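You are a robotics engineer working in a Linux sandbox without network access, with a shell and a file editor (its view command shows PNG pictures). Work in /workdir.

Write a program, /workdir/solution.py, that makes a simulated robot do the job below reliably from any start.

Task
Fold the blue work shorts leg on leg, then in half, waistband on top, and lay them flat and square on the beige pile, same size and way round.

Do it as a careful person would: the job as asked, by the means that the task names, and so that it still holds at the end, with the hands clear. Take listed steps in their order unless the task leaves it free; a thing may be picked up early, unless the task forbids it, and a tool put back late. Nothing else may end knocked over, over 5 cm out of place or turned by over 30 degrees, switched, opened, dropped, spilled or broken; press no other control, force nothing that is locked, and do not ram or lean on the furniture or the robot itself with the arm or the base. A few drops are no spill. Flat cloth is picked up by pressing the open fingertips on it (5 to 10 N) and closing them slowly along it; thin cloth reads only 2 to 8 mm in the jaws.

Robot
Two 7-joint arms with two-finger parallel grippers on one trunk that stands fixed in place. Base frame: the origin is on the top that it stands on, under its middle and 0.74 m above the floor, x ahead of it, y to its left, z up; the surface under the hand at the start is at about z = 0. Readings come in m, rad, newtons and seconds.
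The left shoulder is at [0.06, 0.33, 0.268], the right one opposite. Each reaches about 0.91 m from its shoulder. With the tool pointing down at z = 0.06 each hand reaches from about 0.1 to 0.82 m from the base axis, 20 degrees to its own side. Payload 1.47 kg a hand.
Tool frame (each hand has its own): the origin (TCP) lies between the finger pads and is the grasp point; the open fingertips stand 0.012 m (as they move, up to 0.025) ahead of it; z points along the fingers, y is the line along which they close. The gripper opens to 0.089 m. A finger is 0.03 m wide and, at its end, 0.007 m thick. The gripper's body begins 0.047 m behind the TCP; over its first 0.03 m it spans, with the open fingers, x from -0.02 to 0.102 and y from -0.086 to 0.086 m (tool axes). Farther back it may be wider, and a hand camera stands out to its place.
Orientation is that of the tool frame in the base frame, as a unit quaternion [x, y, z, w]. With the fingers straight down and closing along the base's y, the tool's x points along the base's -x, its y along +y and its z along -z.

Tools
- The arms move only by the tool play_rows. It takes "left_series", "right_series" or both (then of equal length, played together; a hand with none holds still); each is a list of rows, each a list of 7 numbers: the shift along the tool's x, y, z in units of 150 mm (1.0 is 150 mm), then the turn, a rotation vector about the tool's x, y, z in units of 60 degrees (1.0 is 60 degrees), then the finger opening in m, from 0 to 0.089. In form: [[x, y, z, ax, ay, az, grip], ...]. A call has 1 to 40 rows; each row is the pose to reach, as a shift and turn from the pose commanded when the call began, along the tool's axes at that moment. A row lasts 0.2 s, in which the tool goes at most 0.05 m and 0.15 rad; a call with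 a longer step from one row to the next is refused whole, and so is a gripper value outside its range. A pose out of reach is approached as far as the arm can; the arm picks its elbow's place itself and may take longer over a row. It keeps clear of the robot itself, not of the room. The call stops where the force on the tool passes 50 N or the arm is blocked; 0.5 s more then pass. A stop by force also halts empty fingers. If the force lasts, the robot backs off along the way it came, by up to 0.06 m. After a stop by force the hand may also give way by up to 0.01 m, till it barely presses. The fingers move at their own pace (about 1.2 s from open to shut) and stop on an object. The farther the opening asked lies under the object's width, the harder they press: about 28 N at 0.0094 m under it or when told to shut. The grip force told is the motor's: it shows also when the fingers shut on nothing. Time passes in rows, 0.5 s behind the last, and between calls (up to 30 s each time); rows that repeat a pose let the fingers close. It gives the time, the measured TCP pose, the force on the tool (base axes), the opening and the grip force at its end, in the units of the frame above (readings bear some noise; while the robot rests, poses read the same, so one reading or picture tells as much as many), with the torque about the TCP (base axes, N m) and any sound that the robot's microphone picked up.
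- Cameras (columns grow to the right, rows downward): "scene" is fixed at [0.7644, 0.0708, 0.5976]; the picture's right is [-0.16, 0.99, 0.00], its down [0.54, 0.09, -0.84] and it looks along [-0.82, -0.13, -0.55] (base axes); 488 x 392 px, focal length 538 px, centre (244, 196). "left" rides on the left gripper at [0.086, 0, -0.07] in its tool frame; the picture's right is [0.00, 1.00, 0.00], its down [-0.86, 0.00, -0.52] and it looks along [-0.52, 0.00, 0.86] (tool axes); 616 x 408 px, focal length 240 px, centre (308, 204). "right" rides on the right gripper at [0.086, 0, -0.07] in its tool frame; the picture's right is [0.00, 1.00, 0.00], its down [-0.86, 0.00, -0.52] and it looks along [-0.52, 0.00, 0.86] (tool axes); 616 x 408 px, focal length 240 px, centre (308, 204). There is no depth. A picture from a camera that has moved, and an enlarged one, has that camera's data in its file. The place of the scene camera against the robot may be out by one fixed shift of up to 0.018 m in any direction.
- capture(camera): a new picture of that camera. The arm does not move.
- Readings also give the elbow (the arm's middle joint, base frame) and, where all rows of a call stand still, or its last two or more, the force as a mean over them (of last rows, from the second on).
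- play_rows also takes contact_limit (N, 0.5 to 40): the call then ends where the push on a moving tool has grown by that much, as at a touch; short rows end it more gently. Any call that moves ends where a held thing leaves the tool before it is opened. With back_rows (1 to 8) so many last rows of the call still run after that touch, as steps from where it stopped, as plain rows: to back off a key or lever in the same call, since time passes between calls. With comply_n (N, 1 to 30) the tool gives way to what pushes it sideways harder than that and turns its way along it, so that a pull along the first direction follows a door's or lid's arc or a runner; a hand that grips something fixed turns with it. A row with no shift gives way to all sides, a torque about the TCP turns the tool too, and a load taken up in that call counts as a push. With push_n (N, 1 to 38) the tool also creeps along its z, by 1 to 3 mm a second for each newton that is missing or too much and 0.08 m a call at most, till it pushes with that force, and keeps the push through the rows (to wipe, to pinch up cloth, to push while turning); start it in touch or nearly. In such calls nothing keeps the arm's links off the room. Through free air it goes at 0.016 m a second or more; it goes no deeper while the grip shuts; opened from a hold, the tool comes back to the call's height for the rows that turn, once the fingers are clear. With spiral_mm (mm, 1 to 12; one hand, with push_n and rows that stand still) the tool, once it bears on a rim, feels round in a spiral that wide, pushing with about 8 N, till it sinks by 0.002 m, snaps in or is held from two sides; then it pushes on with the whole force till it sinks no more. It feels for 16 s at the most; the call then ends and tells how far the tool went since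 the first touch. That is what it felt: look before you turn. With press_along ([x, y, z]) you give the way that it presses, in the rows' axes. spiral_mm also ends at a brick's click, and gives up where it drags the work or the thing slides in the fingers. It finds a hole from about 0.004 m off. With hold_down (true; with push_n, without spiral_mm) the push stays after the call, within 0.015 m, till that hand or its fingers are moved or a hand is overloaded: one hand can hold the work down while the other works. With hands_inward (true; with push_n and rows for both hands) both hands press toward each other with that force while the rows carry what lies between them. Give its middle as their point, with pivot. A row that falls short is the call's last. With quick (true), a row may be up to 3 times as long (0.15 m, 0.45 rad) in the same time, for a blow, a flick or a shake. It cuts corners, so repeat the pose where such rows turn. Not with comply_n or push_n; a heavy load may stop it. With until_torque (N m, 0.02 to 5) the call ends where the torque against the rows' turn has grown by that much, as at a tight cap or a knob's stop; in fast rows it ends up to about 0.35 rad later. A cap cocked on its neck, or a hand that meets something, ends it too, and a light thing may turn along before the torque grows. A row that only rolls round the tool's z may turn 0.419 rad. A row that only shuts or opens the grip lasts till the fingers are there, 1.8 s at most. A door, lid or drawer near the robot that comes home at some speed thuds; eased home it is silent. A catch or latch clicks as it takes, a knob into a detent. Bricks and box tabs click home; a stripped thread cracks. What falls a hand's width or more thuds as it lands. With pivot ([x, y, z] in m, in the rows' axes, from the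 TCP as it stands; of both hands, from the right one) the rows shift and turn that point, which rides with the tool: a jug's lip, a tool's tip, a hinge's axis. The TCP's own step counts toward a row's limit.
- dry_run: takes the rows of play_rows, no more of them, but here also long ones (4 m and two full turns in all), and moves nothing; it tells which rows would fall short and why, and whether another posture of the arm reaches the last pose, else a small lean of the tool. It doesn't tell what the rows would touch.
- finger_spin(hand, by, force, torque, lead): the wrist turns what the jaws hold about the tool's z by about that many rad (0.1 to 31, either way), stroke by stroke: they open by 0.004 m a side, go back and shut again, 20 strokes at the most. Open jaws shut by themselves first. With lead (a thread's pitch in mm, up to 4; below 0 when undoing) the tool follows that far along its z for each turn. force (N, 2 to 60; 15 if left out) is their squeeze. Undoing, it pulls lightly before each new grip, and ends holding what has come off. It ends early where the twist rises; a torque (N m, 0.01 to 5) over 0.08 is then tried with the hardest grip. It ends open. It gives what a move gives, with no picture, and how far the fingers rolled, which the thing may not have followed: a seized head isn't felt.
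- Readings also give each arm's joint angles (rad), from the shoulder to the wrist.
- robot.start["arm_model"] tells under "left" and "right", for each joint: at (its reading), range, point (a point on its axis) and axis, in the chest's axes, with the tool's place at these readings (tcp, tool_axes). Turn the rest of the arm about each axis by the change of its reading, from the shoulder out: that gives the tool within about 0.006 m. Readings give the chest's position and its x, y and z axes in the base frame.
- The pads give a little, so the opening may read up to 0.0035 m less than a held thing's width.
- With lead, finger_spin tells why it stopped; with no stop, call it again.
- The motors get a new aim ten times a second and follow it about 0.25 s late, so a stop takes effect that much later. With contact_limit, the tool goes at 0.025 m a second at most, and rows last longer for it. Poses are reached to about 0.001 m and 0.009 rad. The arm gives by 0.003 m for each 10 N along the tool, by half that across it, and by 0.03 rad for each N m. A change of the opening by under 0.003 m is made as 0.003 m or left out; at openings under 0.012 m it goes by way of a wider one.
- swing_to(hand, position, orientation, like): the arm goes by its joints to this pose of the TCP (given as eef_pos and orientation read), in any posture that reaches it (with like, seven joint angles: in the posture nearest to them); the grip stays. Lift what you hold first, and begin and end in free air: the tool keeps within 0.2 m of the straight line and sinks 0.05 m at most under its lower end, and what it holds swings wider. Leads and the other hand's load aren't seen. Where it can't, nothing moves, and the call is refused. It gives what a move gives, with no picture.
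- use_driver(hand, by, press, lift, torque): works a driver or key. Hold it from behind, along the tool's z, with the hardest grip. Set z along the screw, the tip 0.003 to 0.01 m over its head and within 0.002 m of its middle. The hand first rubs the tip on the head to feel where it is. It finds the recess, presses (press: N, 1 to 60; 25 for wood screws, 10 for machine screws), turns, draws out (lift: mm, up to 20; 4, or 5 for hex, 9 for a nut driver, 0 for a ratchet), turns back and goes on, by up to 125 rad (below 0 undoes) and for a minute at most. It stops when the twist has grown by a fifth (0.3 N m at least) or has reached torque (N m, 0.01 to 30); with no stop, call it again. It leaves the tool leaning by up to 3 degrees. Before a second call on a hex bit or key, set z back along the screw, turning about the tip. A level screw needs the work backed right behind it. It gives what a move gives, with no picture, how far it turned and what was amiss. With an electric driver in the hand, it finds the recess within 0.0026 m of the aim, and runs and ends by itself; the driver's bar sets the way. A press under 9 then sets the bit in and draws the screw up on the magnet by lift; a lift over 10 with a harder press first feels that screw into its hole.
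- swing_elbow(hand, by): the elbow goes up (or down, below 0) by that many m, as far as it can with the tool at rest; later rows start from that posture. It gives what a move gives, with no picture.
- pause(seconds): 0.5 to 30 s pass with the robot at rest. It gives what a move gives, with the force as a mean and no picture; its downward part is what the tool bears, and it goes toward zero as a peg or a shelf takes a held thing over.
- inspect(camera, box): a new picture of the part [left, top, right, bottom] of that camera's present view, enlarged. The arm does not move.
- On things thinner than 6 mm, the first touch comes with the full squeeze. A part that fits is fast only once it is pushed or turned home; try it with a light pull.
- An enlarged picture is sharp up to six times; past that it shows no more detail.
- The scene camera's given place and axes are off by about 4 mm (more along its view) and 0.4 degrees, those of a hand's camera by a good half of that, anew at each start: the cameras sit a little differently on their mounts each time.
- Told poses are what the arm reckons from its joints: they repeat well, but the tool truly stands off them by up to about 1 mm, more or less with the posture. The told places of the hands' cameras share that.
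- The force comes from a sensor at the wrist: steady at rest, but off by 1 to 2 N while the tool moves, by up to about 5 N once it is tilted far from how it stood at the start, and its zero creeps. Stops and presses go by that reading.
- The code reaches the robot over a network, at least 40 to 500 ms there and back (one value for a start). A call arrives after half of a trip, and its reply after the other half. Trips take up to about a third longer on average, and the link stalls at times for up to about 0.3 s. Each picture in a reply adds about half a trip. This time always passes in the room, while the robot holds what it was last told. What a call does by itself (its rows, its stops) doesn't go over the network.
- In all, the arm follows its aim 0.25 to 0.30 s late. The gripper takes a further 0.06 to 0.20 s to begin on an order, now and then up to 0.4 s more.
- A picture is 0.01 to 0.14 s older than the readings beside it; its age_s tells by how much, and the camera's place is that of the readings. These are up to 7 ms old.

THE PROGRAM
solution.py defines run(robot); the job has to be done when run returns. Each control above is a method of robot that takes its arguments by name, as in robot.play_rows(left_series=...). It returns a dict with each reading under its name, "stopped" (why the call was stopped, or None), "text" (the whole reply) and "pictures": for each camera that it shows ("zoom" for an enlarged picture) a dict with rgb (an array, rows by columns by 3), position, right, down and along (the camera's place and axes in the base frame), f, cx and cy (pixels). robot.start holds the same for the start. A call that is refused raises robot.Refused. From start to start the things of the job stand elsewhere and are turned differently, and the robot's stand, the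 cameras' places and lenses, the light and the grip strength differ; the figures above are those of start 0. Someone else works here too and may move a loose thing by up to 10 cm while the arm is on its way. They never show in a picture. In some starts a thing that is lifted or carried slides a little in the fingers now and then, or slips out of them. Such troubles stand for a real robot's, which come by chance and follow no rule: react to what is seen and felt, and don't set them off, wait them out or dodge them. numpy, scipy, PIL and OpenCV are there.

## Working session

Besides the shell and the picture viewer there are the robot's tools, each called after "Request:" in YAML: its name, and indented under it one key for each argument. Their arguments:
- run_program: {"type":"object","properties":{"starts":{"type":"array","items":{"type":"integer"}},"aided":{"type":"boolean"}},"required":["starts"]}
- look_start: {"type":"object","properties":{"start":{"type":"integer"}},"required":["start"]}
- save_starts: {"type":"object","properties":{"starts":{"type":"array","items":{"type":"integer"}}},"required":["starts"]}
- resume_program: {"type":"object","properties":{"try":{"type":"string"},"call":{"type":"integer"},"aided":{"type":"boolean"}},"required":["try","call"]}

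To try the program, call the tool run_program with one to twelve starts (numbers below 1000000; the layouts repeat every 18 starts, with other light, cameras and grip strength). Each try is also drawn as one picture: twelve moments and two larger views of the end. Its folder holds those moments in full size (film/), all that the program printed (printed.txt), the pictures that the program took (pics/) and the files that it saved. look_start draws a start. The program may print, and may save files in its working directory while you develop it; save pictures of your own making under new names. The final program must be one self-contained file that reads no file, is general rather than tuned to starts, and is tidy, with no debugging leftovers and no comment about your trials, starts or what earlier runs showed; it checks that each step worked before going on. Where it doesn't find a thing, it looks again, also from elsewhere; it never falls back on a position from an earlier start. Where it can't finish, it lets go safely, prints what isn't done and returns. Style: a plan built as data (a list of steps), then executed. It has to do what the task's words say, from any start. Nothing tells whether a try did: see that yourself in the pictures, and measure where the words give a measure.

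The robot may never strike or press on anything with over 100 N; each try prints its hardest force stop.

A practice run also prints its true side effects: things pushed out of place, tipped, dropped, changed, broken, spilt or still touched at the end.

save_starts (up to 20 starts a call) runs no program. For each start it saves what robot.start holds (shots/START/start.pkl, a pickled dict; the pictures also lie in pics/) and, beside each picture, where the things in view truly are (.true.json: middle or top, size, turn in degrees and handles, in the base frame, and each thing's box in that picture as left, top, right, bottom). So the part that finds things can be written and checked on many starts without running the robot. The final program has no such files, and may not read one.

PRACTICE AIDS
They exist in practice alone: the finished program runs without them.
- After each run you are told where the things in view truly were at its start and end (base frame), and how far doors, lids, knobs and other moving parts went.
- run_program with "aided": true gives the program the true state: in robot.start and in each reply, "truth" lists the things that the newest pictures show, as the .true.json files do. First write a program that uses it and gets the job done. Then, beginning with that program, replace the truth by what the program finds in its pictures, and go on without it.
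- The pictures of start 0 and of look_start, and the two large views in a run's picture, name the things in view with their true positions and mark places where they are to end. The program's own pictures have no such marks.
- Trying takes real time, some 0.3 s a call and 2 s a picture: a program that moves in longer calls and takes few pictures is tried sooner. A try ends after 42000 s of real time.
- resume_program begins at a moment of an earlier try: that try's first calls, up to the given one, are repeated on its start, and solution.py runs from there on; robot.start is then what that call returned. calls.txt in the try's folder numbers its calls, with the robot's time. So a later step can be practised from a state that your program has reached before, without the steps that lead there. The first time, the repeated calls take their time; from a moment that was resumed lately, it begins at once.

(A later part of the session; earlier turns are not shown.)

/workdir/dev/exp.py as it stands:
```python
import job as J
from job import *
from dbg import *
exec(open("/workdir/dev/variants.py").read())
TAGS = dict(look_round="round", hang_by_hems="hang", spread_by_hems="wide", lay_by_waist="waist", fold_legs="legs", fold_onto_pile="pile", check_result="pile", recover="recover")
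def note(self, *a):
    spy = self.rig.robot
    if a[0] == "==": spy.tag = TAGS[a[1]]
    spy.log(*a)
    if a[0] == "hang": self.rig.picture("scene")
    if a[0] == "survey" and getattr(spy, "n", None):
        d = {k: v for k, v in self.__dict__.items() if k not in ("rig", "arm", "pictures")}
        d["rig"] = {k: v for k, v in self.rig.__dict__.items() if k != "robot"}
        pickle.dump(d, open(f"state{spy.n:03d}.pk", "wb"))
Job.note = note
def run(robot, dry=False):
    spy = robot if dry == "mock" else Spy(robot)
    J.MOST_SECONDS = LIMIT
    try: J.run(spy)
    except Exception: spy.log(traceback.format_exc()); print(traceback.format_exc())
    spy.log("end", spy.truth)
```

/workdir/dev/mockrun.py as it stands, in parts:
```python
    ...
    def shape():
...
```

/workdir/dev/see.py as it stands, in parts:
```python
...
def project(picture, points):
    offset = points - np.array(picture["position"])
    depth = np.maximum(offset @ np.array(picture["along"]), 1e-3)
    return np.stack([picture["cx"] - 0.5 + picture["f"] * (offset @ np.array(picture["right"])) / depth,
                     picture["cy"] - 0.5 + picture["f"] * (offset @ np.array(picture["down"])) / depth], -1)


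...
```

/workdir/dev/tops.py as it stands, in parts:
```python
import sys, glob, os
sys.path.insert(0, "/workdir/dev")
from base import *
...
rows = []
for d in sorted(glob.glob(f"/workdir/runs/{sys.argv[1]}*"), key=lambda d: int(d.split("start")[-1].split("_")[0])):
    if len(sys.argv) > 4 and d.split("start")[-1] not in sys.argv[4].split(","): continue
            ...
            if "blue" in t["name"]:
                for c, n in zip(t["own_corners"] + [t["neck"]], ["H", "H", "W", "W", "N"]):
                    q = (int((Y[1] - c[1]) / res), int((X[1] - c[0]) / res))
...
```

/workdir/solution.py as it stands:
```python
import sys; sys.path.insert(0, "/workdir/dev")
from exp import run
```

View /tmp/m.png

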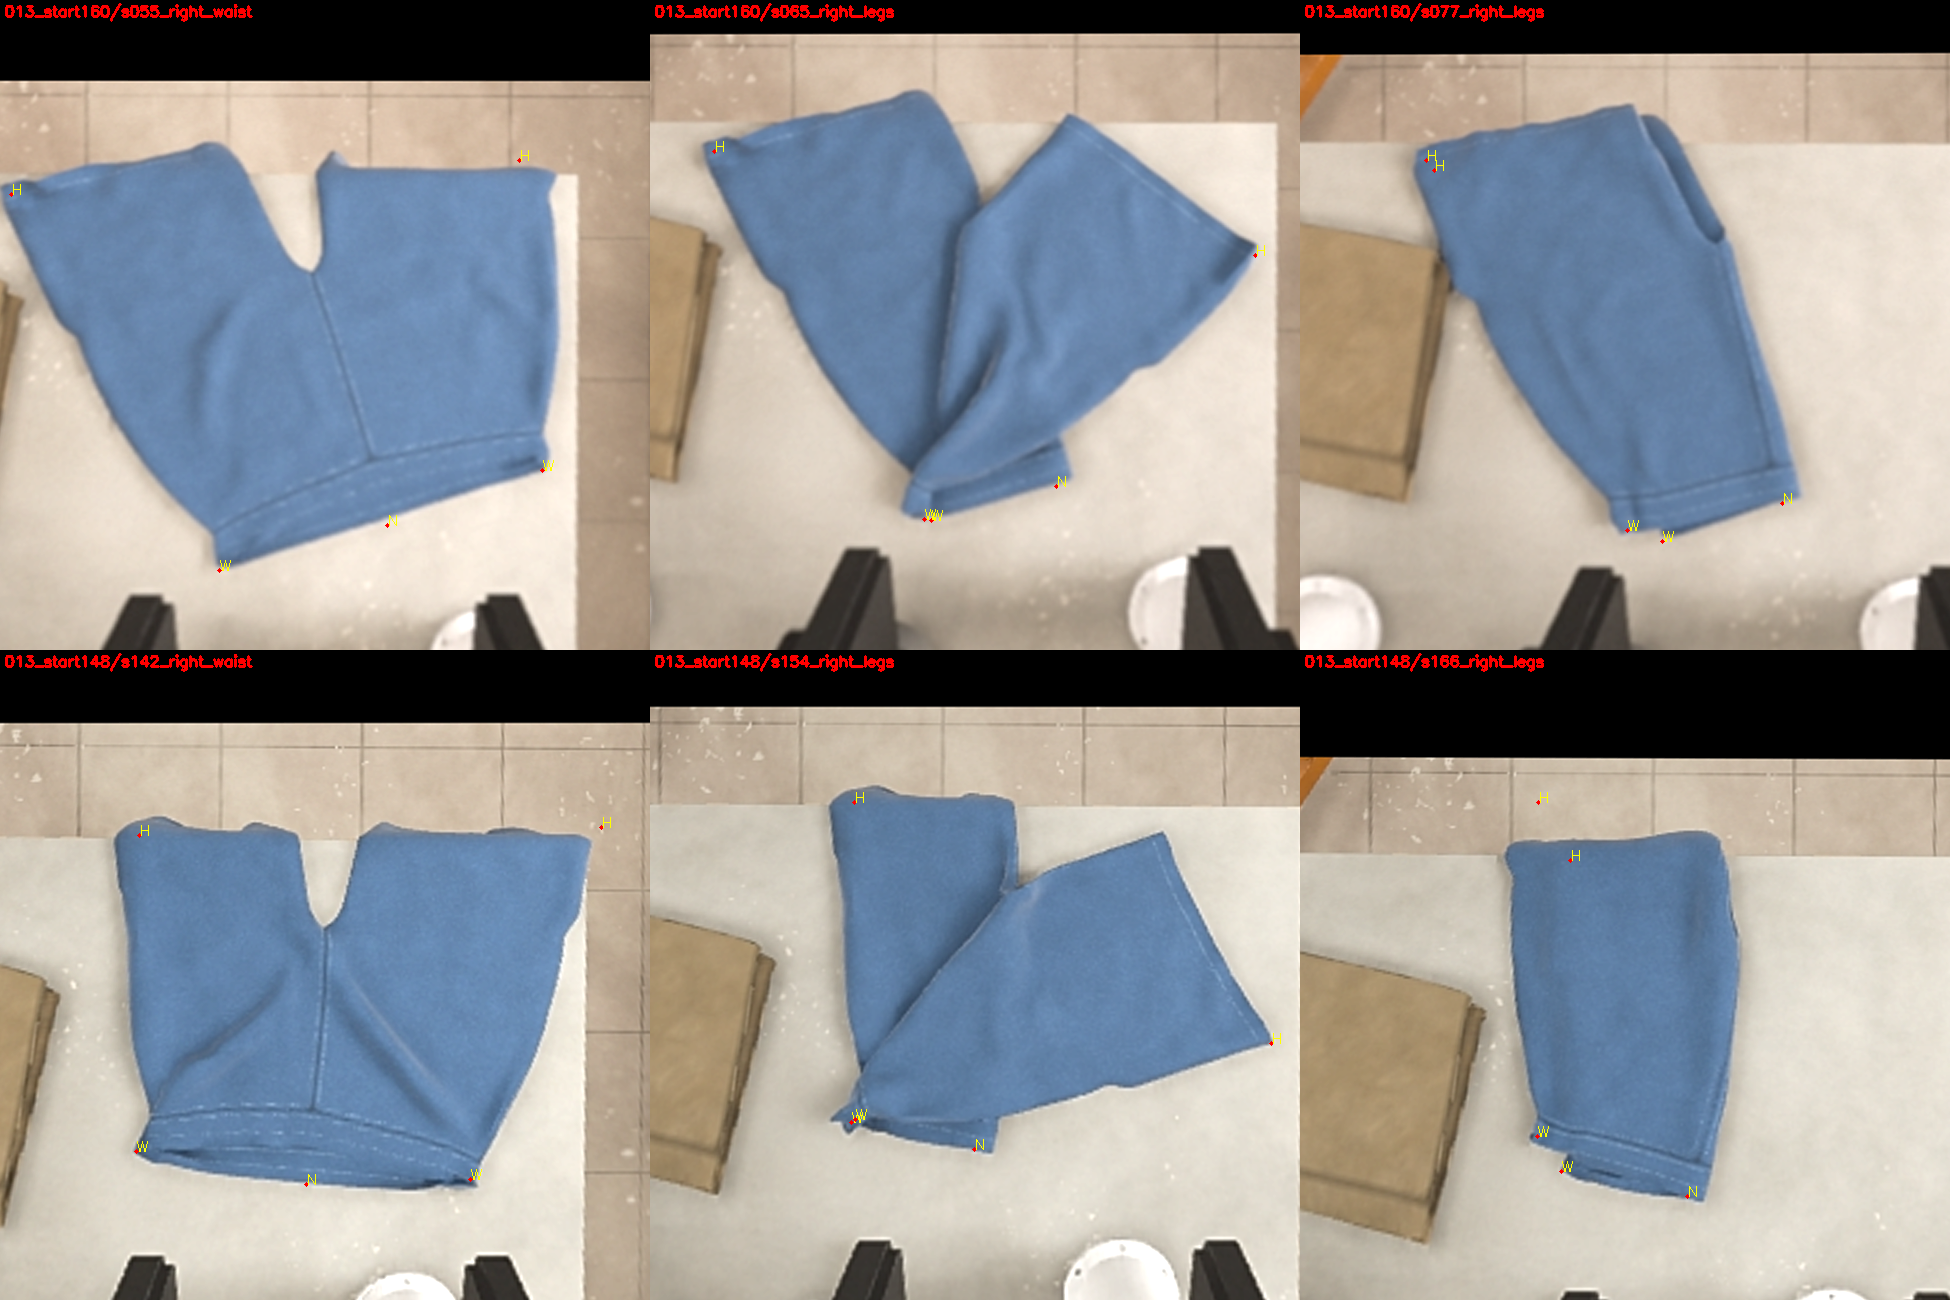

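```bash
cd /workdir; ls runs/01[0-3]*/s*_waist.png | grep -v scene | wc -l; FREE=1 YR="(-0.7,0.3)" COLS=6 python3 dev/tops.py 01 "t_waist" 0.0031; cp /tmp/m.png /tmp/m1.png; FREE=1 YR="(-0.7,0.3)" COLS=6 python3 dev/tops.py 01 "t_wide" 0.0031; cp /tmp/m.png /tmp/m2.png; for d in runs/00[2-7]* runs/012_start127 runs/013_start160; do echo $d $(stat -c %y $d/solution.py | cut -c12-19) $(stat -c %y $d/film.png | cut -c12-19) $(tail -1 $d/calls.txt | cut -c1-60); done
```

```text
23
runs/002_start1
runs/003_start3 03:30:52 00:00:00 5 3.5 s inspect
runs/004_start3 03:32:35 00:00:00 11 9.1 s capture
runs/005_start3 03:34:20 00:00:00 18 26.4 s capture
runs/006_start0 03:43:02 00:00:00 4 11.3 s capture
runs/006_start14 03:43:02 00:00:00 4 12.1 s capture
runs/006_start3 03:43:03 00:00:00 4 9.2 s capture
runs/007_start3 03:44:35 00:00:00 14 30.2 s capture
runs/012_start127 06:47:45 00:00:00 90 240.3 s capture
runs/013_start160 08:12:16 00:00:00 96 204.1 s play_rowsstat: cannot statx 'runs/002_start1/solution.py': No such file or directory
stat: cannot statx 'runs/002_start1/film.png': No such file or directory
tail: cannot open 'runs/002_start1/calls.txt' for reading: No such file or directory
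```

View /tmp/m1.png

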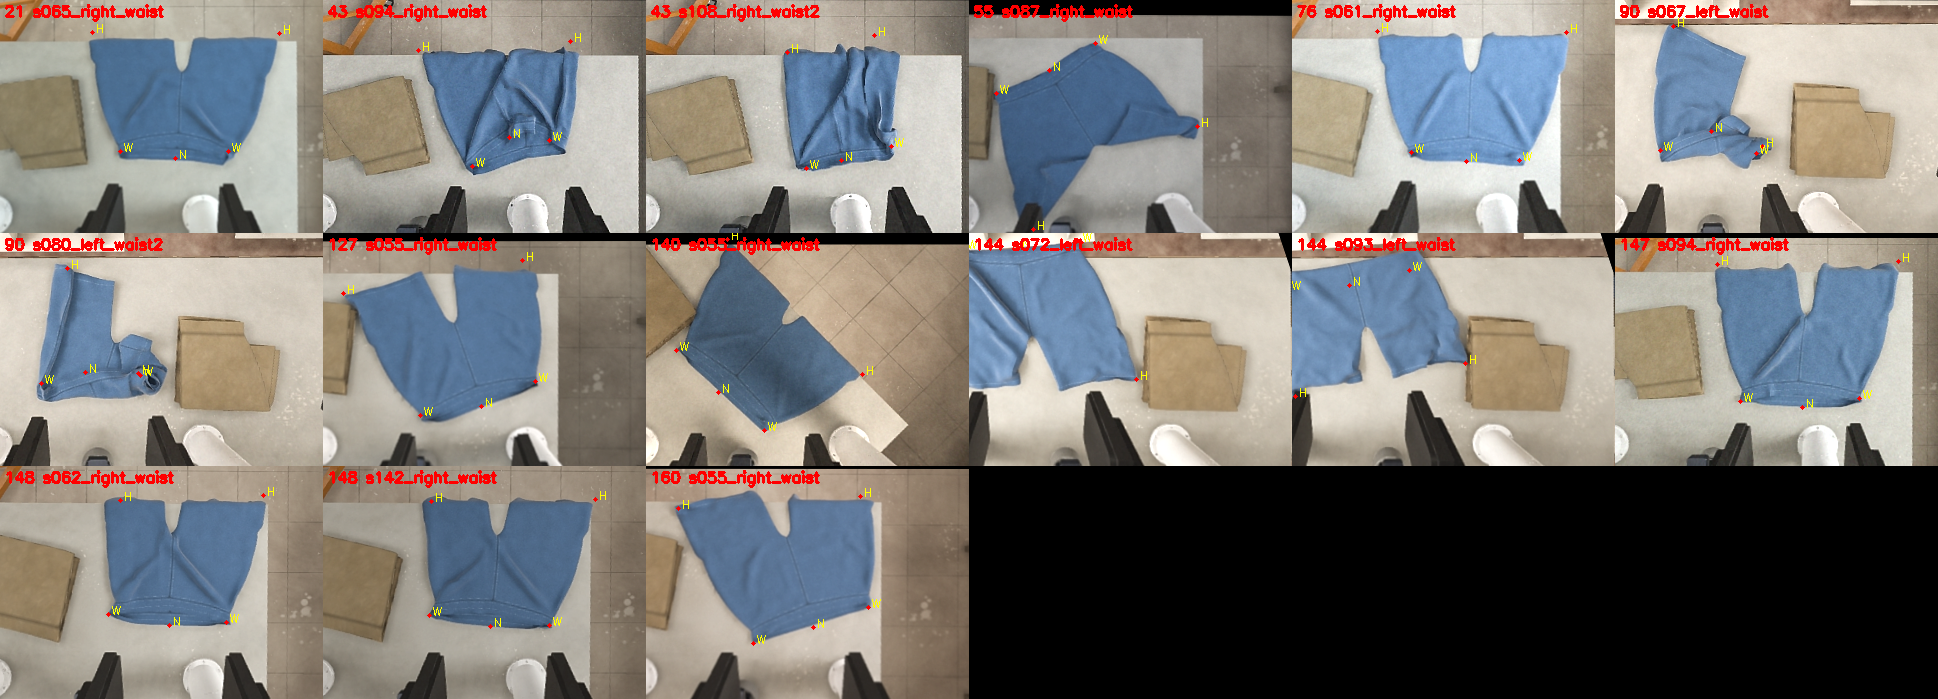

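View /tmp/m2.png

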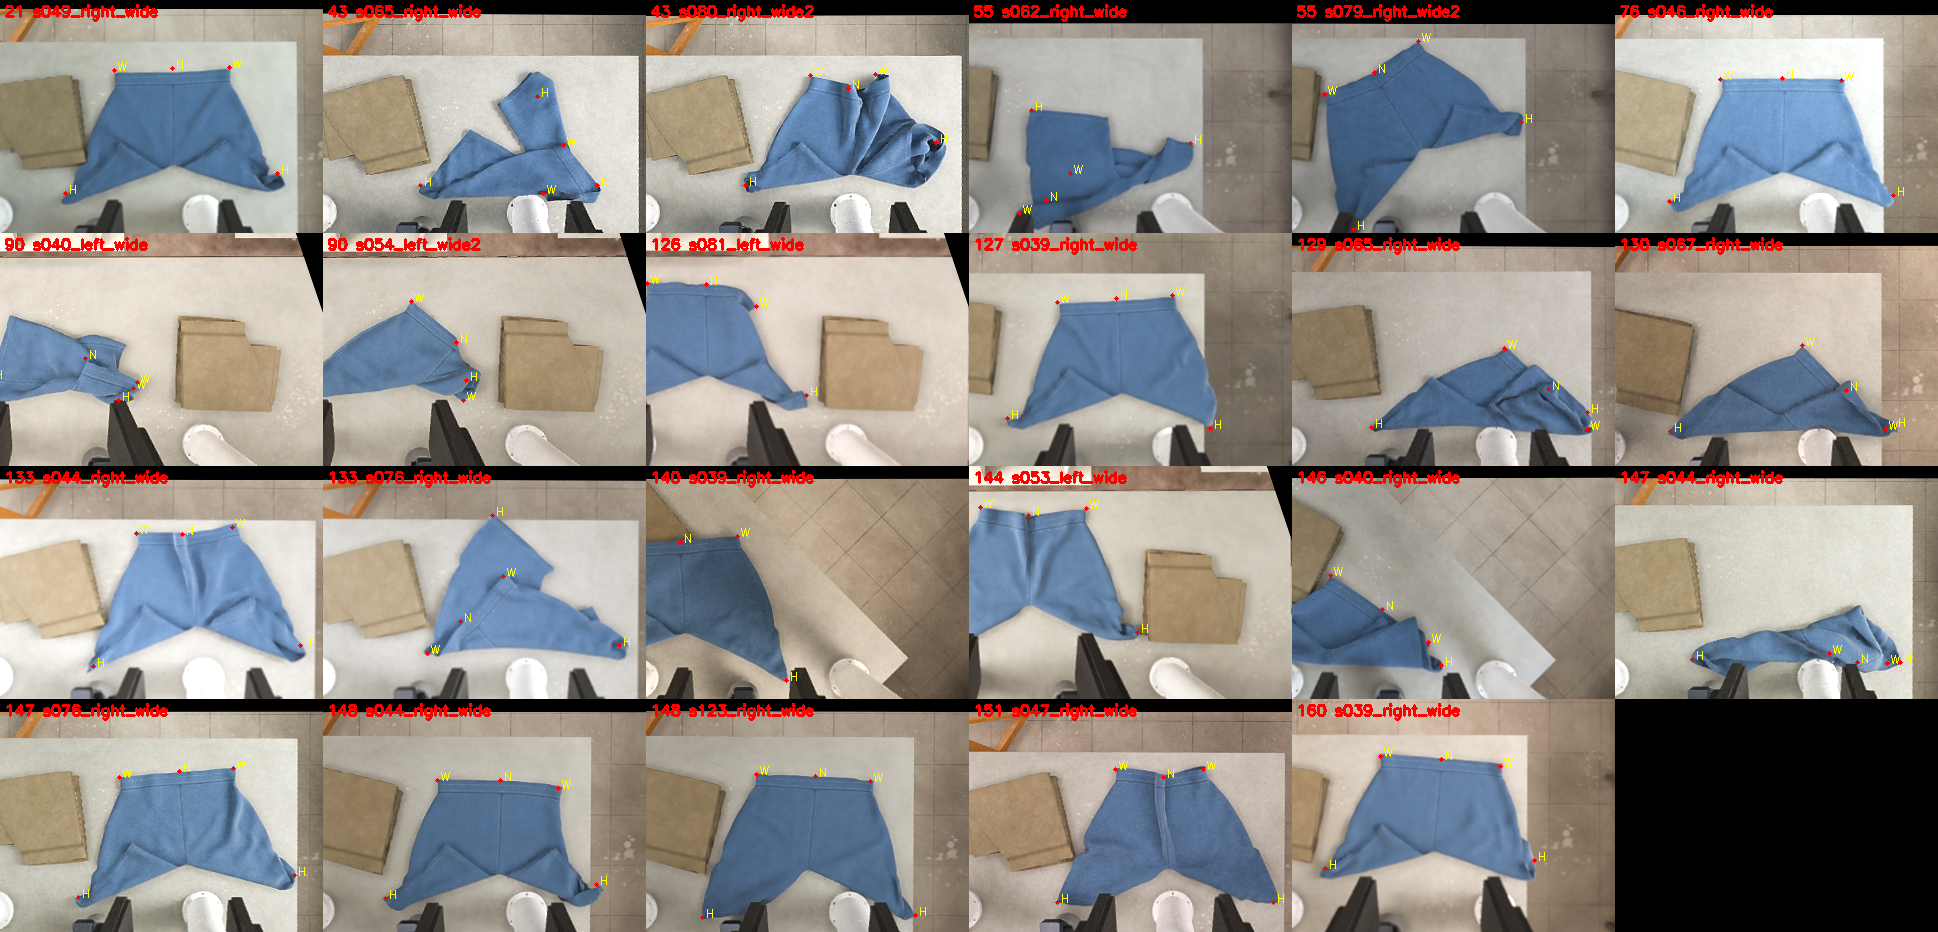

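```bash
cd /workdir; cat > dev/near.py <<'EOF'
import sys,glob,pickle; sys.path.insert(0,'/workdir/dev')
from see import *
# usage: near.py what half cols files : top views about the waist (what=W), hems (H) or centre (C), true corners marked with their heights
what,half,cols=sys.argv[1],float(sys.argv[2]),int(sys.argv[3]); ims=[]; N=int(min(650,1950/cols))
for f in sum((sorted(glob.glob('/workdir/runs/'+g+'*.pkl')) for g in sys.argv[4:]),[]):
    p=pickle.load(open(f,'rb')); B=[t for t in p.get('truth') or [] if 'blue' in t['name']]
    if not B or 'scene' in f: continue
    C=np.array(B[0]['own_corners']+[B[0]['neck']]); c={'W':C[2:],'H':C[:2],'C':C}[what].mean(0)
    r=2*half/N; u=half-r*np.arange(N); W=c[:2]+np.stack(np.meshgrid(u,u,indexing='ij'),-1)
    px=project(p,np.dstack([W,np.full(W.shape[:2],0.01)])).astype(np.float32)
    im=cv2.remap(np.asarray(p['rgb']),px,None,cv2.INTER_CUBIC); im=np.clip(im*(210/np.percentile(im[...,2],90)),0,255).astype(np.uint8)
    pos=np.array(p['position'])
    for k,(q,n) in enumerate(zip(C,'HhWwN')):
        g=pos+(q-pos)*(0.01-pos[2])/(q[2]-pos[2]); x=tuple(map(int,((half-(g[:2]-c[:2]))/r)[::-1]))
        cv2.circle(im,x,3,(255,0,0),-1); cv2.putText(im,f"{n}{1000*q[2]:.0f}",(x[0]+4,x[1]+14*(k%2)),0,0.5,(255,255,0),1)
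    print(f[14:],C.round(3).tolist())
    cv2.putText(im,f.split('runs/')[1][:-4],(4,16),0,0.5,(255,0,0),2); ims.append(im)
ims+=[0*ims[0]]*(-len(ims)%cols)
cv2.imwrite('/tmp/m.png',np.vstack([np.hstack(ims[i:i+cols]) for i in range(0,len(ims),cols)])[...,::-1])
EOF
python3 dev/near.py W 0.2 4 012_start127/s055_r 012_start127/s064_r 012_start127/s075_r 012_start140/s0[67]?_right 013_start160/s055_r 013_start160/s065_r 013_start160/s077_r 013_start148/s154_r 013_start148/s166_r 011*/s*right_legs; for s in 146 147 151 144; do echo == $s; grep "took\|span\|TROUBLE\|pinch\|place" runs/013_start$s/log.txt | cut -c1-200; done
```

```text
012_start127/s055_right_waist.pkl [[0.635, -0.319, -0.107], [0.531, 0.236, 0.007], [0.154, -0.003, 0.025], [0.26, -0.359, 0.02], [0.183, -0.191, 0.002]]
012_start127/s064_right_legs.pkl [[0.471, -0.366, 0.016], [0.531, 0.236, 0.007], [0.149, -0.016, 0.024], [0.144, -0.037, 0.045], [0.174, -0.189, 0.017]]
012_start127/s075_right_legs.pkl [[0.535, 0.222, 0.026], [0.53, 0.238, 0.007], [0.149, -0.015, 0.023], [0.154, -0.009, 0.033], [0.178, -0.185, 0.02]]
012_start140/s067_right_legs.pkl [[0.229, -0.257, 0.013], [0.699, 0.046, -0.112], [0.347, 0.204, 0.012], [0.368, 0.199, 0.031], [0.245, 0.09, 0.026]]
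012_start140/s078_right_legs.pkl [[0.688, 0.002, -0.131], [0.691, 0.05, -0.118], [0.349, 0.202, 0.014], [0.391, 0.202, 0.019], [0.247, 0.09, 0.026]]
013_start160/s055_right_waist.pkl [[0.624, -0.364, -0.15], [0.587, 0.198, 0.015], [0.17, -0.032, 0.011], [0.281, -0.39, 0.007], [0.22, -0.218, 0.003]]
013_start160/s065_right_legs.pkl [[0.462, -0.406, 0.016], [0.577, 0.194, 0.015], [0.168, -0.047, 0.005], [0.17, -0.039, 0.019], [0.206, -0.185, 0.018]]
013_start160/s077_right_legs.pkl [[0.59, 0.215, 0.013], [0.579, 0.206, 0.001], [0.168, -0.047, 0.008], [0.18, -0.008, 0.023], [0.21, -0.179, 0.019]]
013_start148/s154_right_legs.pkl [[0.341, -0.496, 0.006], [0.608, -0.035, -0.111], [0.254, -0.031, 0.005], [0.257, -0.036, 0.042], [0.224, -0.167, 0.019]]
013_start148/s166_right_legs.pkl [[0.663, -0.005, -0.125], [0.599, -0.041, -0.112], [0.254, -0.031, 0.008], [0.293, -0.004, 0.01], [0.227, -0.17, 0.021]]
011_start21/s074_right_legs.pkl [[0.384, -0.478, 0.005], [0.617, 0.002, -0.102], [0.245, -0.075, 0.014], [0.263, -0.095, 0.03], [0.218, -0.214, 0.018]]
011_start43/s117_right_legs.pkl [[0.566, -0.154, -0.089], [0.543, -0.426, 0.016], [0.197, -0.214, 0.023], [0.19, -0.186, 0.017], [0.205, -0.299, 0.014]]
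011_start76/s070_right_legs.pkl [[0.46, -0.477, 0.014], [0.623, 0.032, -0.092], [0.231, -0.062, 0.017], [0.269, -0.095, 0.024], [0.21, -0.237, 0.01]]
== 146
[9 t20.6] pinch {'right': (array([0.201, 0.051, 0.035]), array([ 0.3, -0.1,  8. ]), np.float64(6.4))}
[18 t40.0] took 2.6
[18 t40.0] span 0.5381421559402312
[29 t64.1] took 3.2
[29 t64.1] span 0.6475197680380114
[29 t64.1] place -0.31735420279211024 [0.145 0.18 ] 0.0
[41 t87.0] TROUBLE the waistband does not lie flat
[48 t100.0] pinch {'right': (array([ 0.123, -0.119,  0.032]), array([-0.1,  0.2,  7.4]), np.float64(6.4))}
[57 t119.6] took 2.9
[57 t119.6] span 0.5815450197534151
[67 t142.7] took 3.2
[67 t142.7] span 0.6672290835987291
[67 t142.7] place -0.31735420279211024 [0.145 0.18 ] 0.0
[72 t152.7] TROUBLE stopped in row 7 (left hand): the arm was blocked (hand on something outside); the commanded pose is now the measured one
[75 t160.6] TROUBLE stopped in row 4 (left hand): the arm was blocked; the commanded pose is now the measured one
[77 t162.9] TROUBLE stopped in row 3 (left hand): the arm was blocked; the commanded pose is now the measured one
[80 t166.3] TROUBLE stopped in row 3 (left hand): the arm was blocked; the commanded pose is now the measured one
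[83 t169.5] TROUBLE stopped in row 2 (left hand): the arm was blocked; the commanded pose is now the measured one
[86 t172.8] TROUBLE stopped in row 2 (left hand): the arm was blocked; the commanded pose is now the measured one
[89 t176.1] TROUBLE stopped in row 3 (left hand): the arm was blocked; the commanded pose is now the measured one
== 147
[9 t18.3] pinch {'right': (array([ 0.254, -0.094,  0.033]), array([-0.1,  0.4,  6.1]), np.float64(9.6))}
[22 t40.1] took 3.6
[22 t40.1] span 0.50323160671802
[35 t63.8] took 3.6
[35 t63.8] span 0.6387146937404838
[35 t63.8] place 0.7000000000000002 [ 0.145 -0.27 ] 0.0
[45 t84.2] TROUBLE the waistband does not lie flat
[52 t100.6] pinch {'right': (array([ 0.145, -0.561,  0.028]), array([1. , 0.5, 6. ]), np.float64(4.0))}
[65 t127.5] took 3.3
[65 t127.5] span 0.6602176232122253
[65 t127.5] place 0.7000000000000002 [ 0.145 -0.27 ] 0.0
[81 t164.0] pinch {'left': (array([ 0.464, -0.094,  0.029]), array([-1.5, -0.3,  6.2]), np.float64(4.3)), 'right': (array([ 0.487, -0.413,  0.028]), array([-0.2, -0.3,  6. ]), np.float64(9.6))}
[81 t164.0] place 0.539174722362425 [ 0.22  -0.285] 0.0
[98 t205.8] pinch {'right': (array([ 0.203, -0.441,  0.032]), array([1.3, 0.1, 5.9]), np.float64(3.3))}
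[99 t210.2] TROUBLE the cloth slipped out
== 151
[11 t20.1] pinch {'right': (array([ 0.197, -0.098,  0.034]), array([-0.2,  0.2,  6. ]), np.float64(5.6))}
[21 t39.6] took 3.2
[21 t39.6] span 0.5007348499954841
[34 t65.4] took 3.6
[34 t65.4] span 0.6426064269831108
[34 t65.4] place 0.7000000000000002 [ 0.145 -0.315] 0.0
[48 t88.3] TROUBLE an end of the waistband is tucked in
[57 t102.8] pinch {'right': (array([0.11 , 0.001, 0.027]), array([ 0.2, -0.2,  5.3]), np.float64(0.0))}
[60 t106.8] pinch {'right': (array([ 0.109, -0.001,  0.036]), array([0.1, 0. , 0.1]), np.float64(64.4))}
[61 t111.4] TROUBLE the cloth slipped out
[70 t132.1] pinch {'right': (array([ 0.11 , -0.637,  0.027]), array([-0.8,  0.5,  5.4]), np.float64(4.4))}
[83 t157.0] took 0.8
[93 t177.2] took 2.0
[93 t177.2] span 0.6942355940169015
[93 t177.2] place 0.7000000000000002 [ 0.145 -0.315] 0.0
[94 t181.6] TROUBLE stopped in row 12 (left hand): the held thing left the tool; the commanded pose is now the measured one
== 144
[10 t24.0] pinch {'left': (array([ 0.337, -0.127,  0.029]), array([-1.9, -0.2,  6.6]), np.float64(0.0))}
[13 t32.2] pinch {'left': (array([ 0.341, -0.124,  0.03 ]), array([1.2, 0.9, 7.8]), np.float64(4.0))}
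[22 t51.4] took 3.6
[22 t51.4] span 0.5019894321596821
[32 t72.4] took 2.3
[32 t72.4] span 0.5992044475802896
[42 t95.3] took 3.6
[42 t95.3] span 0.6402489359616303
[42 t95.3] place 0.588034290908493 [0.235 0.12 ] 0.0
[57 t130.7] pinch {'left': (array([0.571, 0.25 , 0.028]), array([-1.1, -0.4,  5.4]), np.float64(10.4)), 'right': (array([ 0.561, -0.041,  0.029]), array([-0.2,  0.3,  6.3]), np.float64(6.5))}
[57 t130.7] place 0.4497757690112866 [0.61 0.12] 3.316125578789226
[73 t162.3] TROUBLE the legs do not lie flat
[80 t181.7] pinch {'left': (array([0.617, 0.313, 0.027]), array([0.2, 0. , 6.1]), np.float64(4.3)), 'right': (array([ 0.618, -0.05 ,  0.027]), array([-1.2, -0.6,  6.1]), np.float64(2.3))}
[80 t181.7] place 0.4497757690112866 [0.61 0.12] 3.316125578789226
[94 t212.2] TROUBLE the waistband does not lie flat
```

View /tmp/m.png

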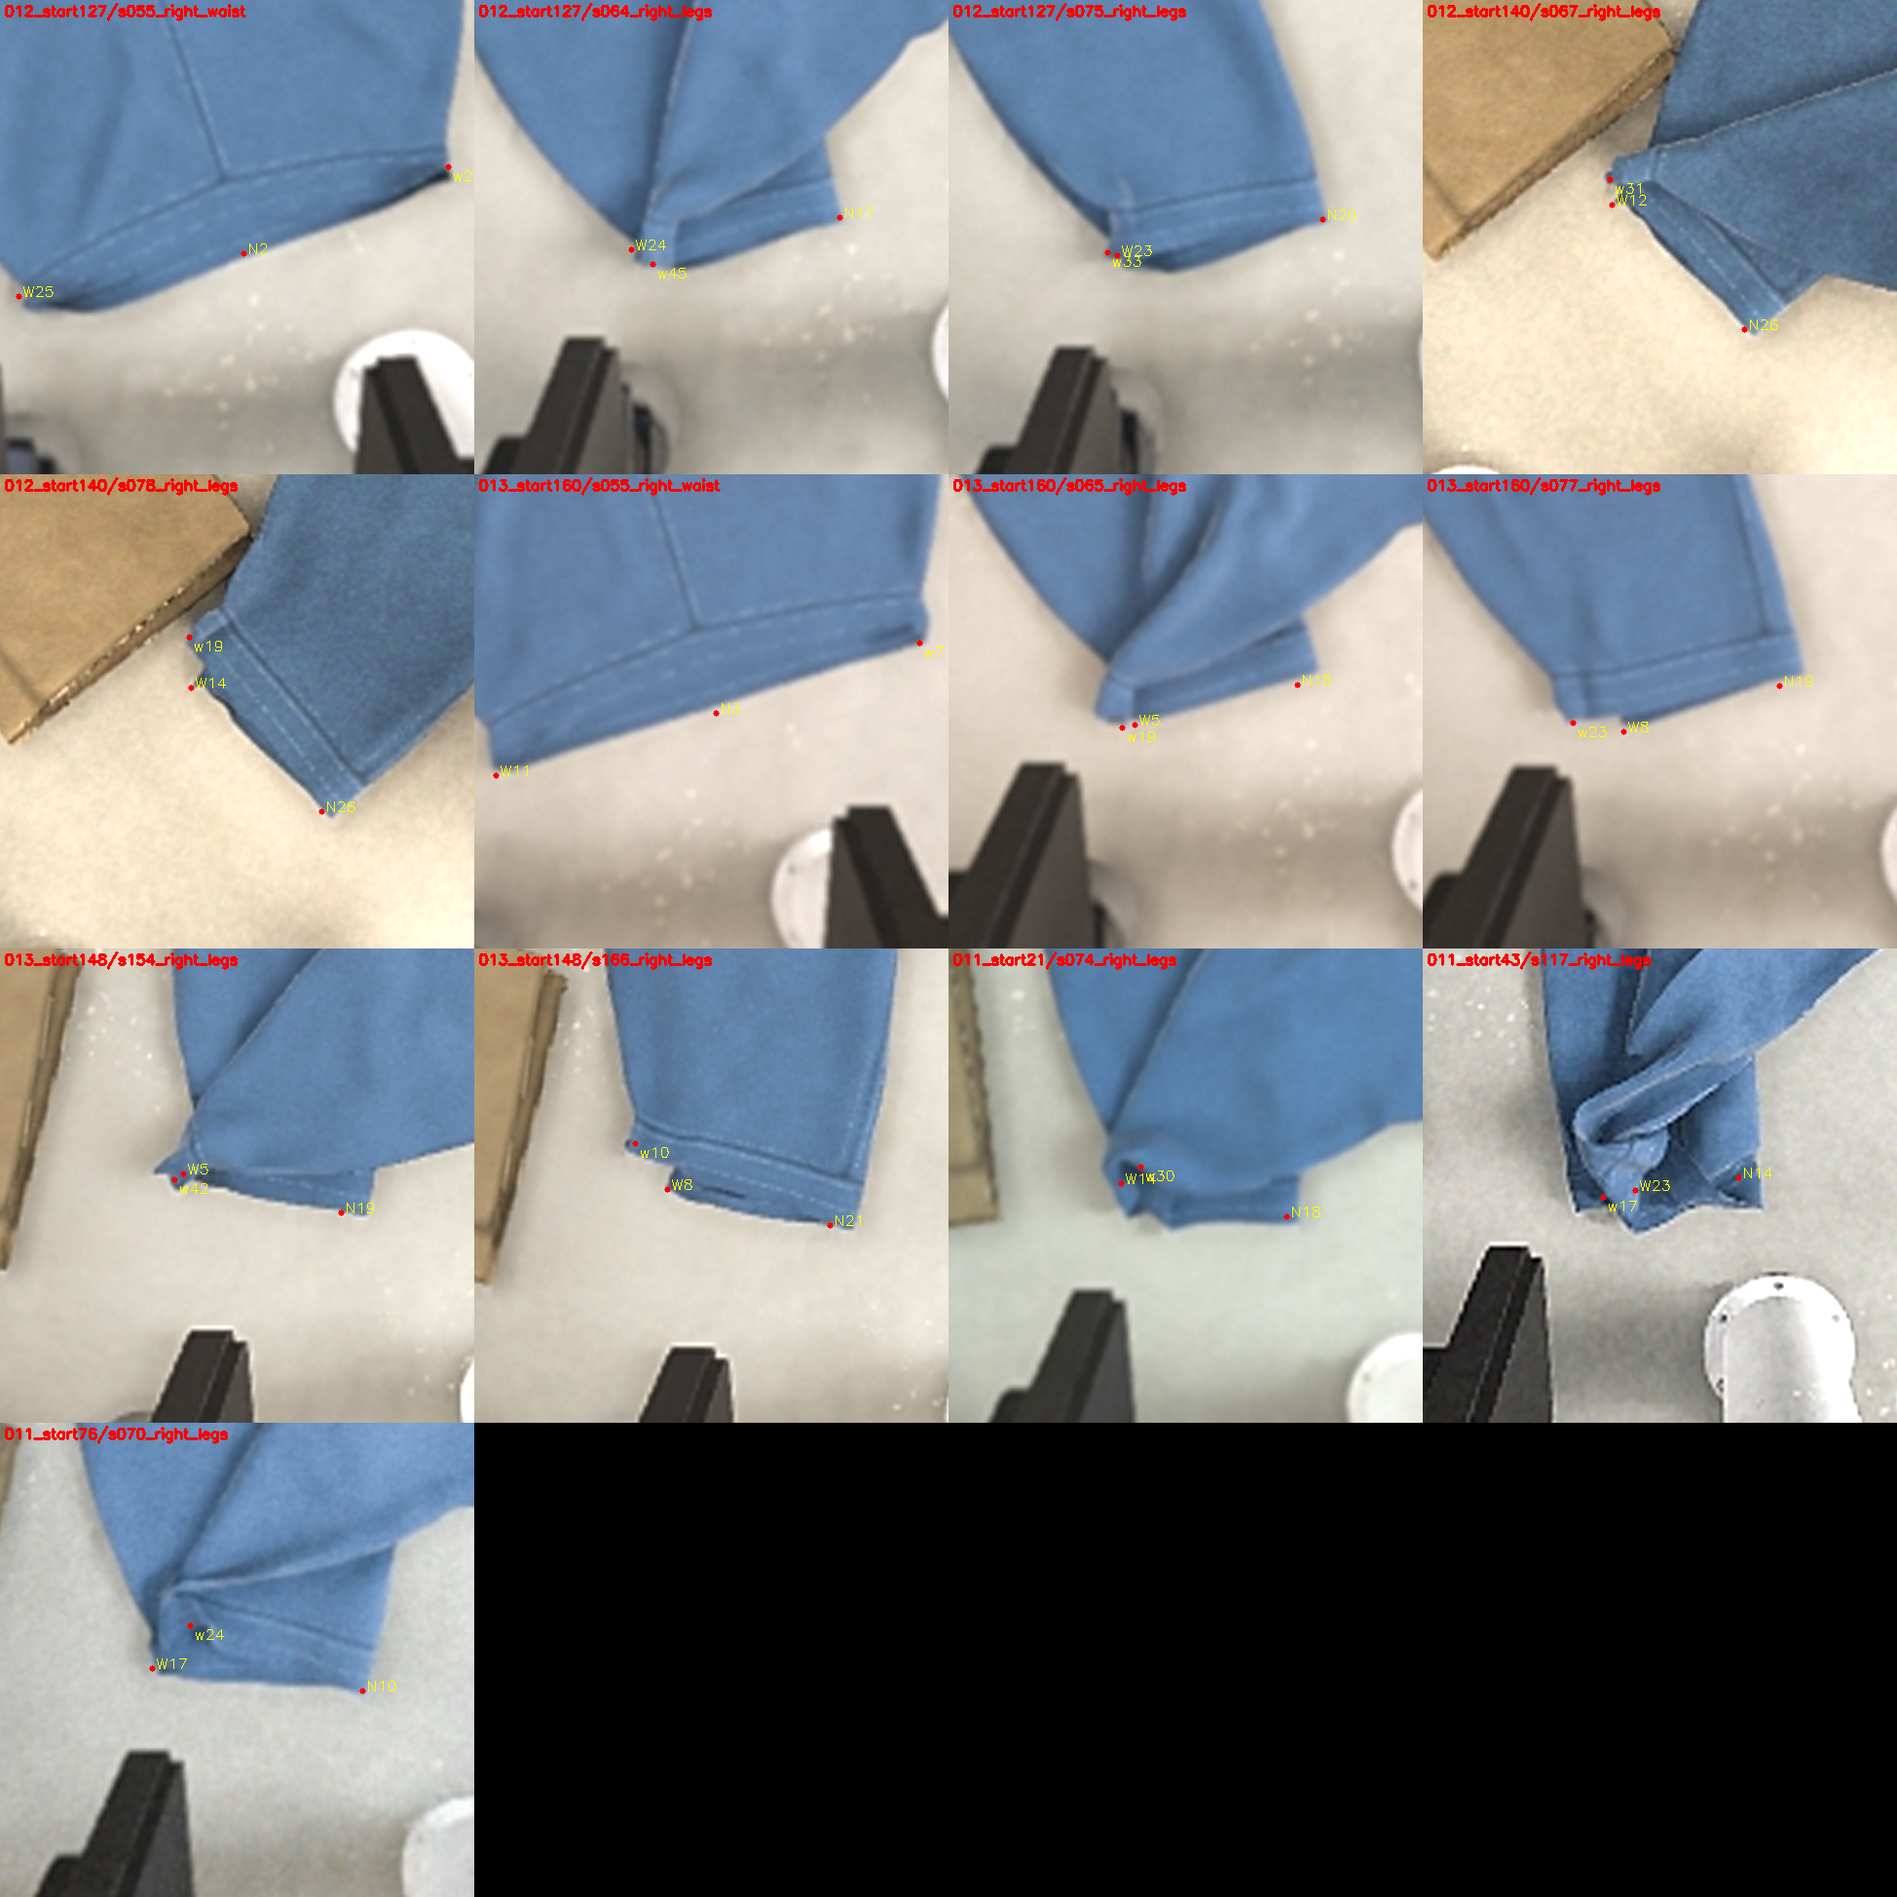

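```bash
cd /workdir; for r in 012_start127 012_start140 013_start160 013_start148 013_start147 013_start144 011_start21 011_start76; do echo == $r; grep "stretch\|== lay_by\|== spread\|pinch.*left.*right" runs/$r/log.txt | cut -c1-220 | sed 's/array//g; s/np.float64//g' | awk '{ if ($3=="stretch") printf "%s %.3f:%.1f ", $2,$4,$5; else print "\n"$0}'; echo; done; sed -n '/^\[6[89] /,/^\[76 /p' runs/013_start146/log.txt | cut -c1-330; ls runs/013_start146/film
```

```text
== 012_start127
t80.2] 0.301:1.8 t81.3] 0.311:2.4 t82.7] 0.321:3.5 
[43 t111.9] pinch {'left': (([0.483, 0.006, 0.029]), (9.5)), 'right': (([ 0.504, -0.329,  0.027]), (4.8))}
t118.5] 0.166:0.5 t119.7] 0.176:1.1 t121.0] 0.186:4.9 
== 012_start140
t66.4] 0.302:1.4 t67.2] 0.312:1.5 t68.0] 0.322:2.5 
[43 t89.9] pinch {'left': (([0.455, 0.363, 0.06 ]), (3.2)), 'right': (([0.485, 0.028, 0.03 ]), (3.2))}
t96.0] 0.167:0.8 t96.8] 0.177:5.5 
== 013_start160

[28 t54.7] == spread_by_hems
t60.9] 0.297:1.1 t61.8] 0.307:2.0 t62.7] 0.317:2.8 
[40 t77.3] == lay_by_waist

[43 t90.8] pinch {'left': (([0.535, 0.005, 0.028]), ([ 0.5, -0.1,  6.1]), (2.8)), 'right': (([ 0.502, -0.332,  0.028]), ([0. , 0.3, 6.2]), (2.8))}
t96.8] 0.167:0.3 t97.7] 0.177:2.9 
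[74 t156.2]   .. right hand out of reach, approached as far as the arm can: row 3 (row 3: the arm is stretched; short by 0.034 m and 0.0 rad) | right joints allow a turn about the tool's z of: [1.745, -4.363]

[81 t170.3] pinch {'left': (([0.393, 0.119, 0.028]), ([ 0.2, -0.9,  7.3]), (3.8)), 'right': (([ 0.467, -0.104,  0.029]), ([-0.8,  0. ,  8. ]), (9.5))}

[84 t179.4] pinch {'left': (([0.391, 0.121, 0.028]), ([2.1, 0.4, 8.9]), (11.2)), 'right': (([ 0.467, -0.104,  0.029]), ([-0.7, -0.1,  8.1]), (9.5))}

== 013_start148

[33 t64.4] == spread_by_hems
t70.5] 0.300:2.2 t71.4] 0.310:3.0 
[45 t88.7] == lay_by_waist

[49 t102.2] pinch {'left': (([ 0.455, -0.077,  0.029]), ([ 0.7, -0.7,  6.2]), (3.1)), 'right': (([ 0.433, -0.421,  0.029]), ([-0.6,  0.1,  6.8]), (3.1))}
t108.4] 0.170:0.9 t109.3] 0.180:5.7 
[111 t222.8] == spread_by_hems
t229.1] 0.305:1.9 t230.0] 0.315:2.2 t230.9] 0.325:3.0 
[124 t248.1] == lay_by_waist

[128 t263.2] pinch {'left': (([ 0.474, -0.062,  0.028]), ([-0.6, -0.5,  5.2]), (3.1)), 'right': (([ 0.451, -0.383,  0.028]), ([-1.1,  0.2,  6.7]), (5.2))}
t269.5] 0.158:0.5 t270.5] 0.168:0.7 t271.6] 0.178:5.9 
[163 t339.1]   .. right hand out of reach, approached as far as the arm can: row 2 (row 2: the arm is stretched; short by 0.023 m and 0.0 rad) | right joints allow a turn about the tool's z of: [1.745, -4.538]

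[171 t355.0] pinch {'left': (([0.53 , 0.005, 0.028]), ([-0.2, -0.3,  7.6]), (4.4)), 'right': (([ 0.486, -0.204,  0.03 ]), ([0.6, 0.5, 7.6]), (10.9))}

[174 t367.7] pinch {'left': (([0.528, 0.004, 0.029]), ([ 0.4, -1.2, 10.3]), (6.0)), 'right': (([ 0.486, -0.204,  0.03 ]), ([0.6, 0. , 7.5]), (10.4))}

== 013_start147

[35 t63.8] == spread_by_hems
t69.9] 0.299:2.6 
[65 t127.5] == spread_by_hems
t133.0] 0.310:1.8 t133.9] 0.320:2.5 t134.8] 0.330:3.2 
[77 t149.3] == lay_by_waist

[81 t164.0] pinch {'left': (([ 0.464, -0.094,  0.029]), ([-1.5, -0.3,  6.2]), (4.3)), 'right': (([ 0.487, -0.413,  0.028]), ([-0.2, -0.3,  6. ]), (9.6))}
t169.9] 0.158:0.6 t171.6] 0.168:1.1 t172.6] 0.178:7.7 
== 013_start144

[42 t95.3] == spread_by_hems
t101.4] 0.300:1.6 t102.5] 0.310:2.1 t103.6] 0.320:2.9 
[54 t120.1] == lay_by_waist

[57 t130.7] pinch {'left': (([0.571, 0.25 , 0.028]), ([-1.1, -0.4,  5.4]), (10.4)), 'right': (([ 0.561, -0.041,  0.029]), ([-0.2,  0.3,  6.3]), (6.5))}
t137.2] 0.144:0.4 t138.4] 0.154:0.3 t139.7] 0.164:0.5 t140.8] 0.174:1.5 t141.9] 0.184:10.8 
[77 t166.8] == lay_by_waist

[80 t181.7] pinch {'left': (([0.617, 0.313, 0.027]), ([0.2, 0. , 6.1]), (4.3)), 'right': (([ 0.618, -0.05 ,  0.027]), ([-1.2, -0.6,  6.1]), (2.3))}
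t188.6] 0.180:0.6 t189.7] 0.190:0.9 t190.7] 0.200:2.7 
== 011_start21
t76.3] 0.280:0.8 t77.3] 0.293:1.4 t78.4] 0.305:2.0 t79.4] 0.318:3.1 
[53 t114.8] pinch {'left': (([ 0.486, -0.072,  0.028]), (0.003)), 'right': (([ 0.496, -0.398,  0.03 ]), (0.004))}
t120.5] 0.153:-0.1 t121.7] 0.165:0.5 t122.7] 0.178:9.8 
== 011_start76
t83.3] 0.283:0.8 t84.3] 0.296:1.3 t85.5] 0.308:1.7 t86.6] 0.321:2.7 
[50 t116.7] pinch {'left': (([ 0.461, -0.045,  0.028]), (0.003)), 'right': (([ 0.457, -0.385,  0.028]), (0.003))}
t122.2] 0.153:0.1 t123.4] 0.165:0.7 t124.6] 0.178:4.0 
[68 t147.6]   . play_rows 15 l p[0.388 0.484 0.461] F[-0.1, -1.0, -1.3] w0.0029 q[-0.35 -0.3  -0.07  1.66 -0.02  1.77  0.38] r p[ 0.385 -0.124  0.459] F[0.0, 1.1, -1.1] w0.0032 q[ 0.63 -0.22 -0.05  1.6  -0.02  1.76  1.38] 
[68 t147.6]   .. left joints allow a turn about the tool's z of: [4.538, -2.793] | right joints allow a turn about the tool's z of: [1.745, -4.538]
[69 t148.5]   . play_rows 1 l p[0.385 0.493 0.46 ] F[0.2, -1.5, -1.3] w0.0032 q[-0.35 -0.29 -0.09  1.66 -0.03  1.77  0.36] r p[ 0.385 -0.134  0.46 ] F[-0.1, 1.6, -1.0] w0.0032 q[ 0.62 -0.24 -0.06  1.62 -0.02  1.76  1.36] 
[69 t148.5]   .. left joints allow a turn about the tool's z of: [3.491, -2.793] | right joints allow a turn about the tool's z of: [1.745, -4.538]
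[69 t148.5] stretch 0.31361454179936454 1.55
[70 t149.4]   . play_rows 1 l p[0.386 0.504 0.46 ] F[0.0, -1.9, -1.1] w0.0032 q[-0.36 -0.28 -0.1   1.65 -0.03  1.76  0.34] r p[ 0.385 -0.143  0.46 ] F[-0.4, 2.1, -1.2] w0.0032 q[ 0.62 -0.25 -0.08  1.62 -0.02  1.77  1.34] 
[70 t149.4]   .. left joints allow a turn about the tool's z of: [3.491, -2.793] | right joints allow a turn about the tool's z of: [1.745, -4.538]
[70 t149.4] stretch 0.32361454179936455 2.0
[71 t150.4]   . play_rows 1 l p[0.384 0.513 0.46 ] F[0.2, -2.7, -1.4] w0.0032 q[-0.36 -0.26 -0.12  1.63 -0.03  1.77  0.31] r p[ 0.385 -0.153  0.459] F[-0.1, 2.8, -0.8] w0.0032 q[ 0.61 -0.27 -0.09  1.65 -0.02  1.76  1.32] 
[71 t150.4]   .. left joints allow a turn about the tool's z of: [3.491, -2.793] | right joints allow a turn about the tool's z of: [1.745, -4.538]
[71 t150.4] stretch 0.33361454179936456 2.75
[72 t152.7]   . play_rows 7 l p[0.603 0.508 0.428] F[0.2, -2.2, -1.6] w0.0032 q[-0.28  0.3  -0.05  1.11  0.01  1.6   0.48] r p[ 0.603 -0.151  0.429] F[-0.1, 2.2, -0.9] w0.0032 q[ 0.46  0.3  -0.19  1.12  0.05  1.59  1.09] stopped in row 7 (left hand): the arm was blocked (hand on something outside); the commanded pose is now the 
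[72 t152.7]   .. left joints allow a turn about the tool's z of: [3.665, -2.618] | right joints allow a turn about the tool's z of: [1.92, -4.189] | the left wrist leant on something, up to 27 N | stopped in row 7 (left hand): the arm was blocked (hand on something outside); the commanded pose is now the measured one
[72 t152.7] TROUBLE stopped in row 7 (left hand): the arm was blocked (hand on something outside); the commanded pose is now the measured one
[72 t152.7] == recover
[73 t154.9]   . play_rows 1 l p[0.602 0.509 0.429] F[0.0, -0.1, -0.3] w0.089 q[-0.28  0.3  -0.05  1.1   0.01  1.6   0.47] 
[73 t154.9]   .. left joints allow a turn about the tool's z of: [3.665, -2.618] | the left wrist leant on something, up to 11 N
[74 t159.2]   . play_rows 18 r p[ 0.352 -0.012  0.862] F[0.0, 0.1, -2.5] w0.0032 q[ 0.65 -0.27  0.1   1.1   0.11  1.   -0.05] 
[74 t159.2]   .. right joints allow a turn about the tool's z of: [3.316, -3.142] | the left wrist leant on something, up to 5 N
[74 t159.2] == hang_by_hems
[75 t160.6]   . play_rows 7 l p[0.588 0.428 0.42 ] F[0.0, -0.2, -0.1] w0.089 q[-0.34  0.3  -0.02  1.15  0.37  1.74  0.73] stopped in row 4 (left hand): the arm was blocked; the commanded pose is now the measured one
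[75 t160.6]   .. left joints allow a turn about the tool's z of: [3.84, -2.269] | the left wrist leant on something, up to 17 N | stopped in row 4 (left hand): the arm was blocked; the commanded pose is now the measured one
[75 t160.6] TROUBLE stopped in row 4 (left hand): the arm was blocked; the commanded pose is now the measured one
[75 t160.6] == recover
[76 t161.5]   . play_rows 1 l p[0.589 0.428 0.42 ] F[0.1, 0.0, -0.1] w0.089 q[-0.34  0.3  -0.02  1.15  0.38  1.74  0.73] 
00_0s.png
01_14s.png
02_28s.png
03_51s.png
04_64s.png
05_79s.png
06_93s.png
07_107s.png
08_125s.png
09_150s.png
10_169s.png
11_184s.png
```

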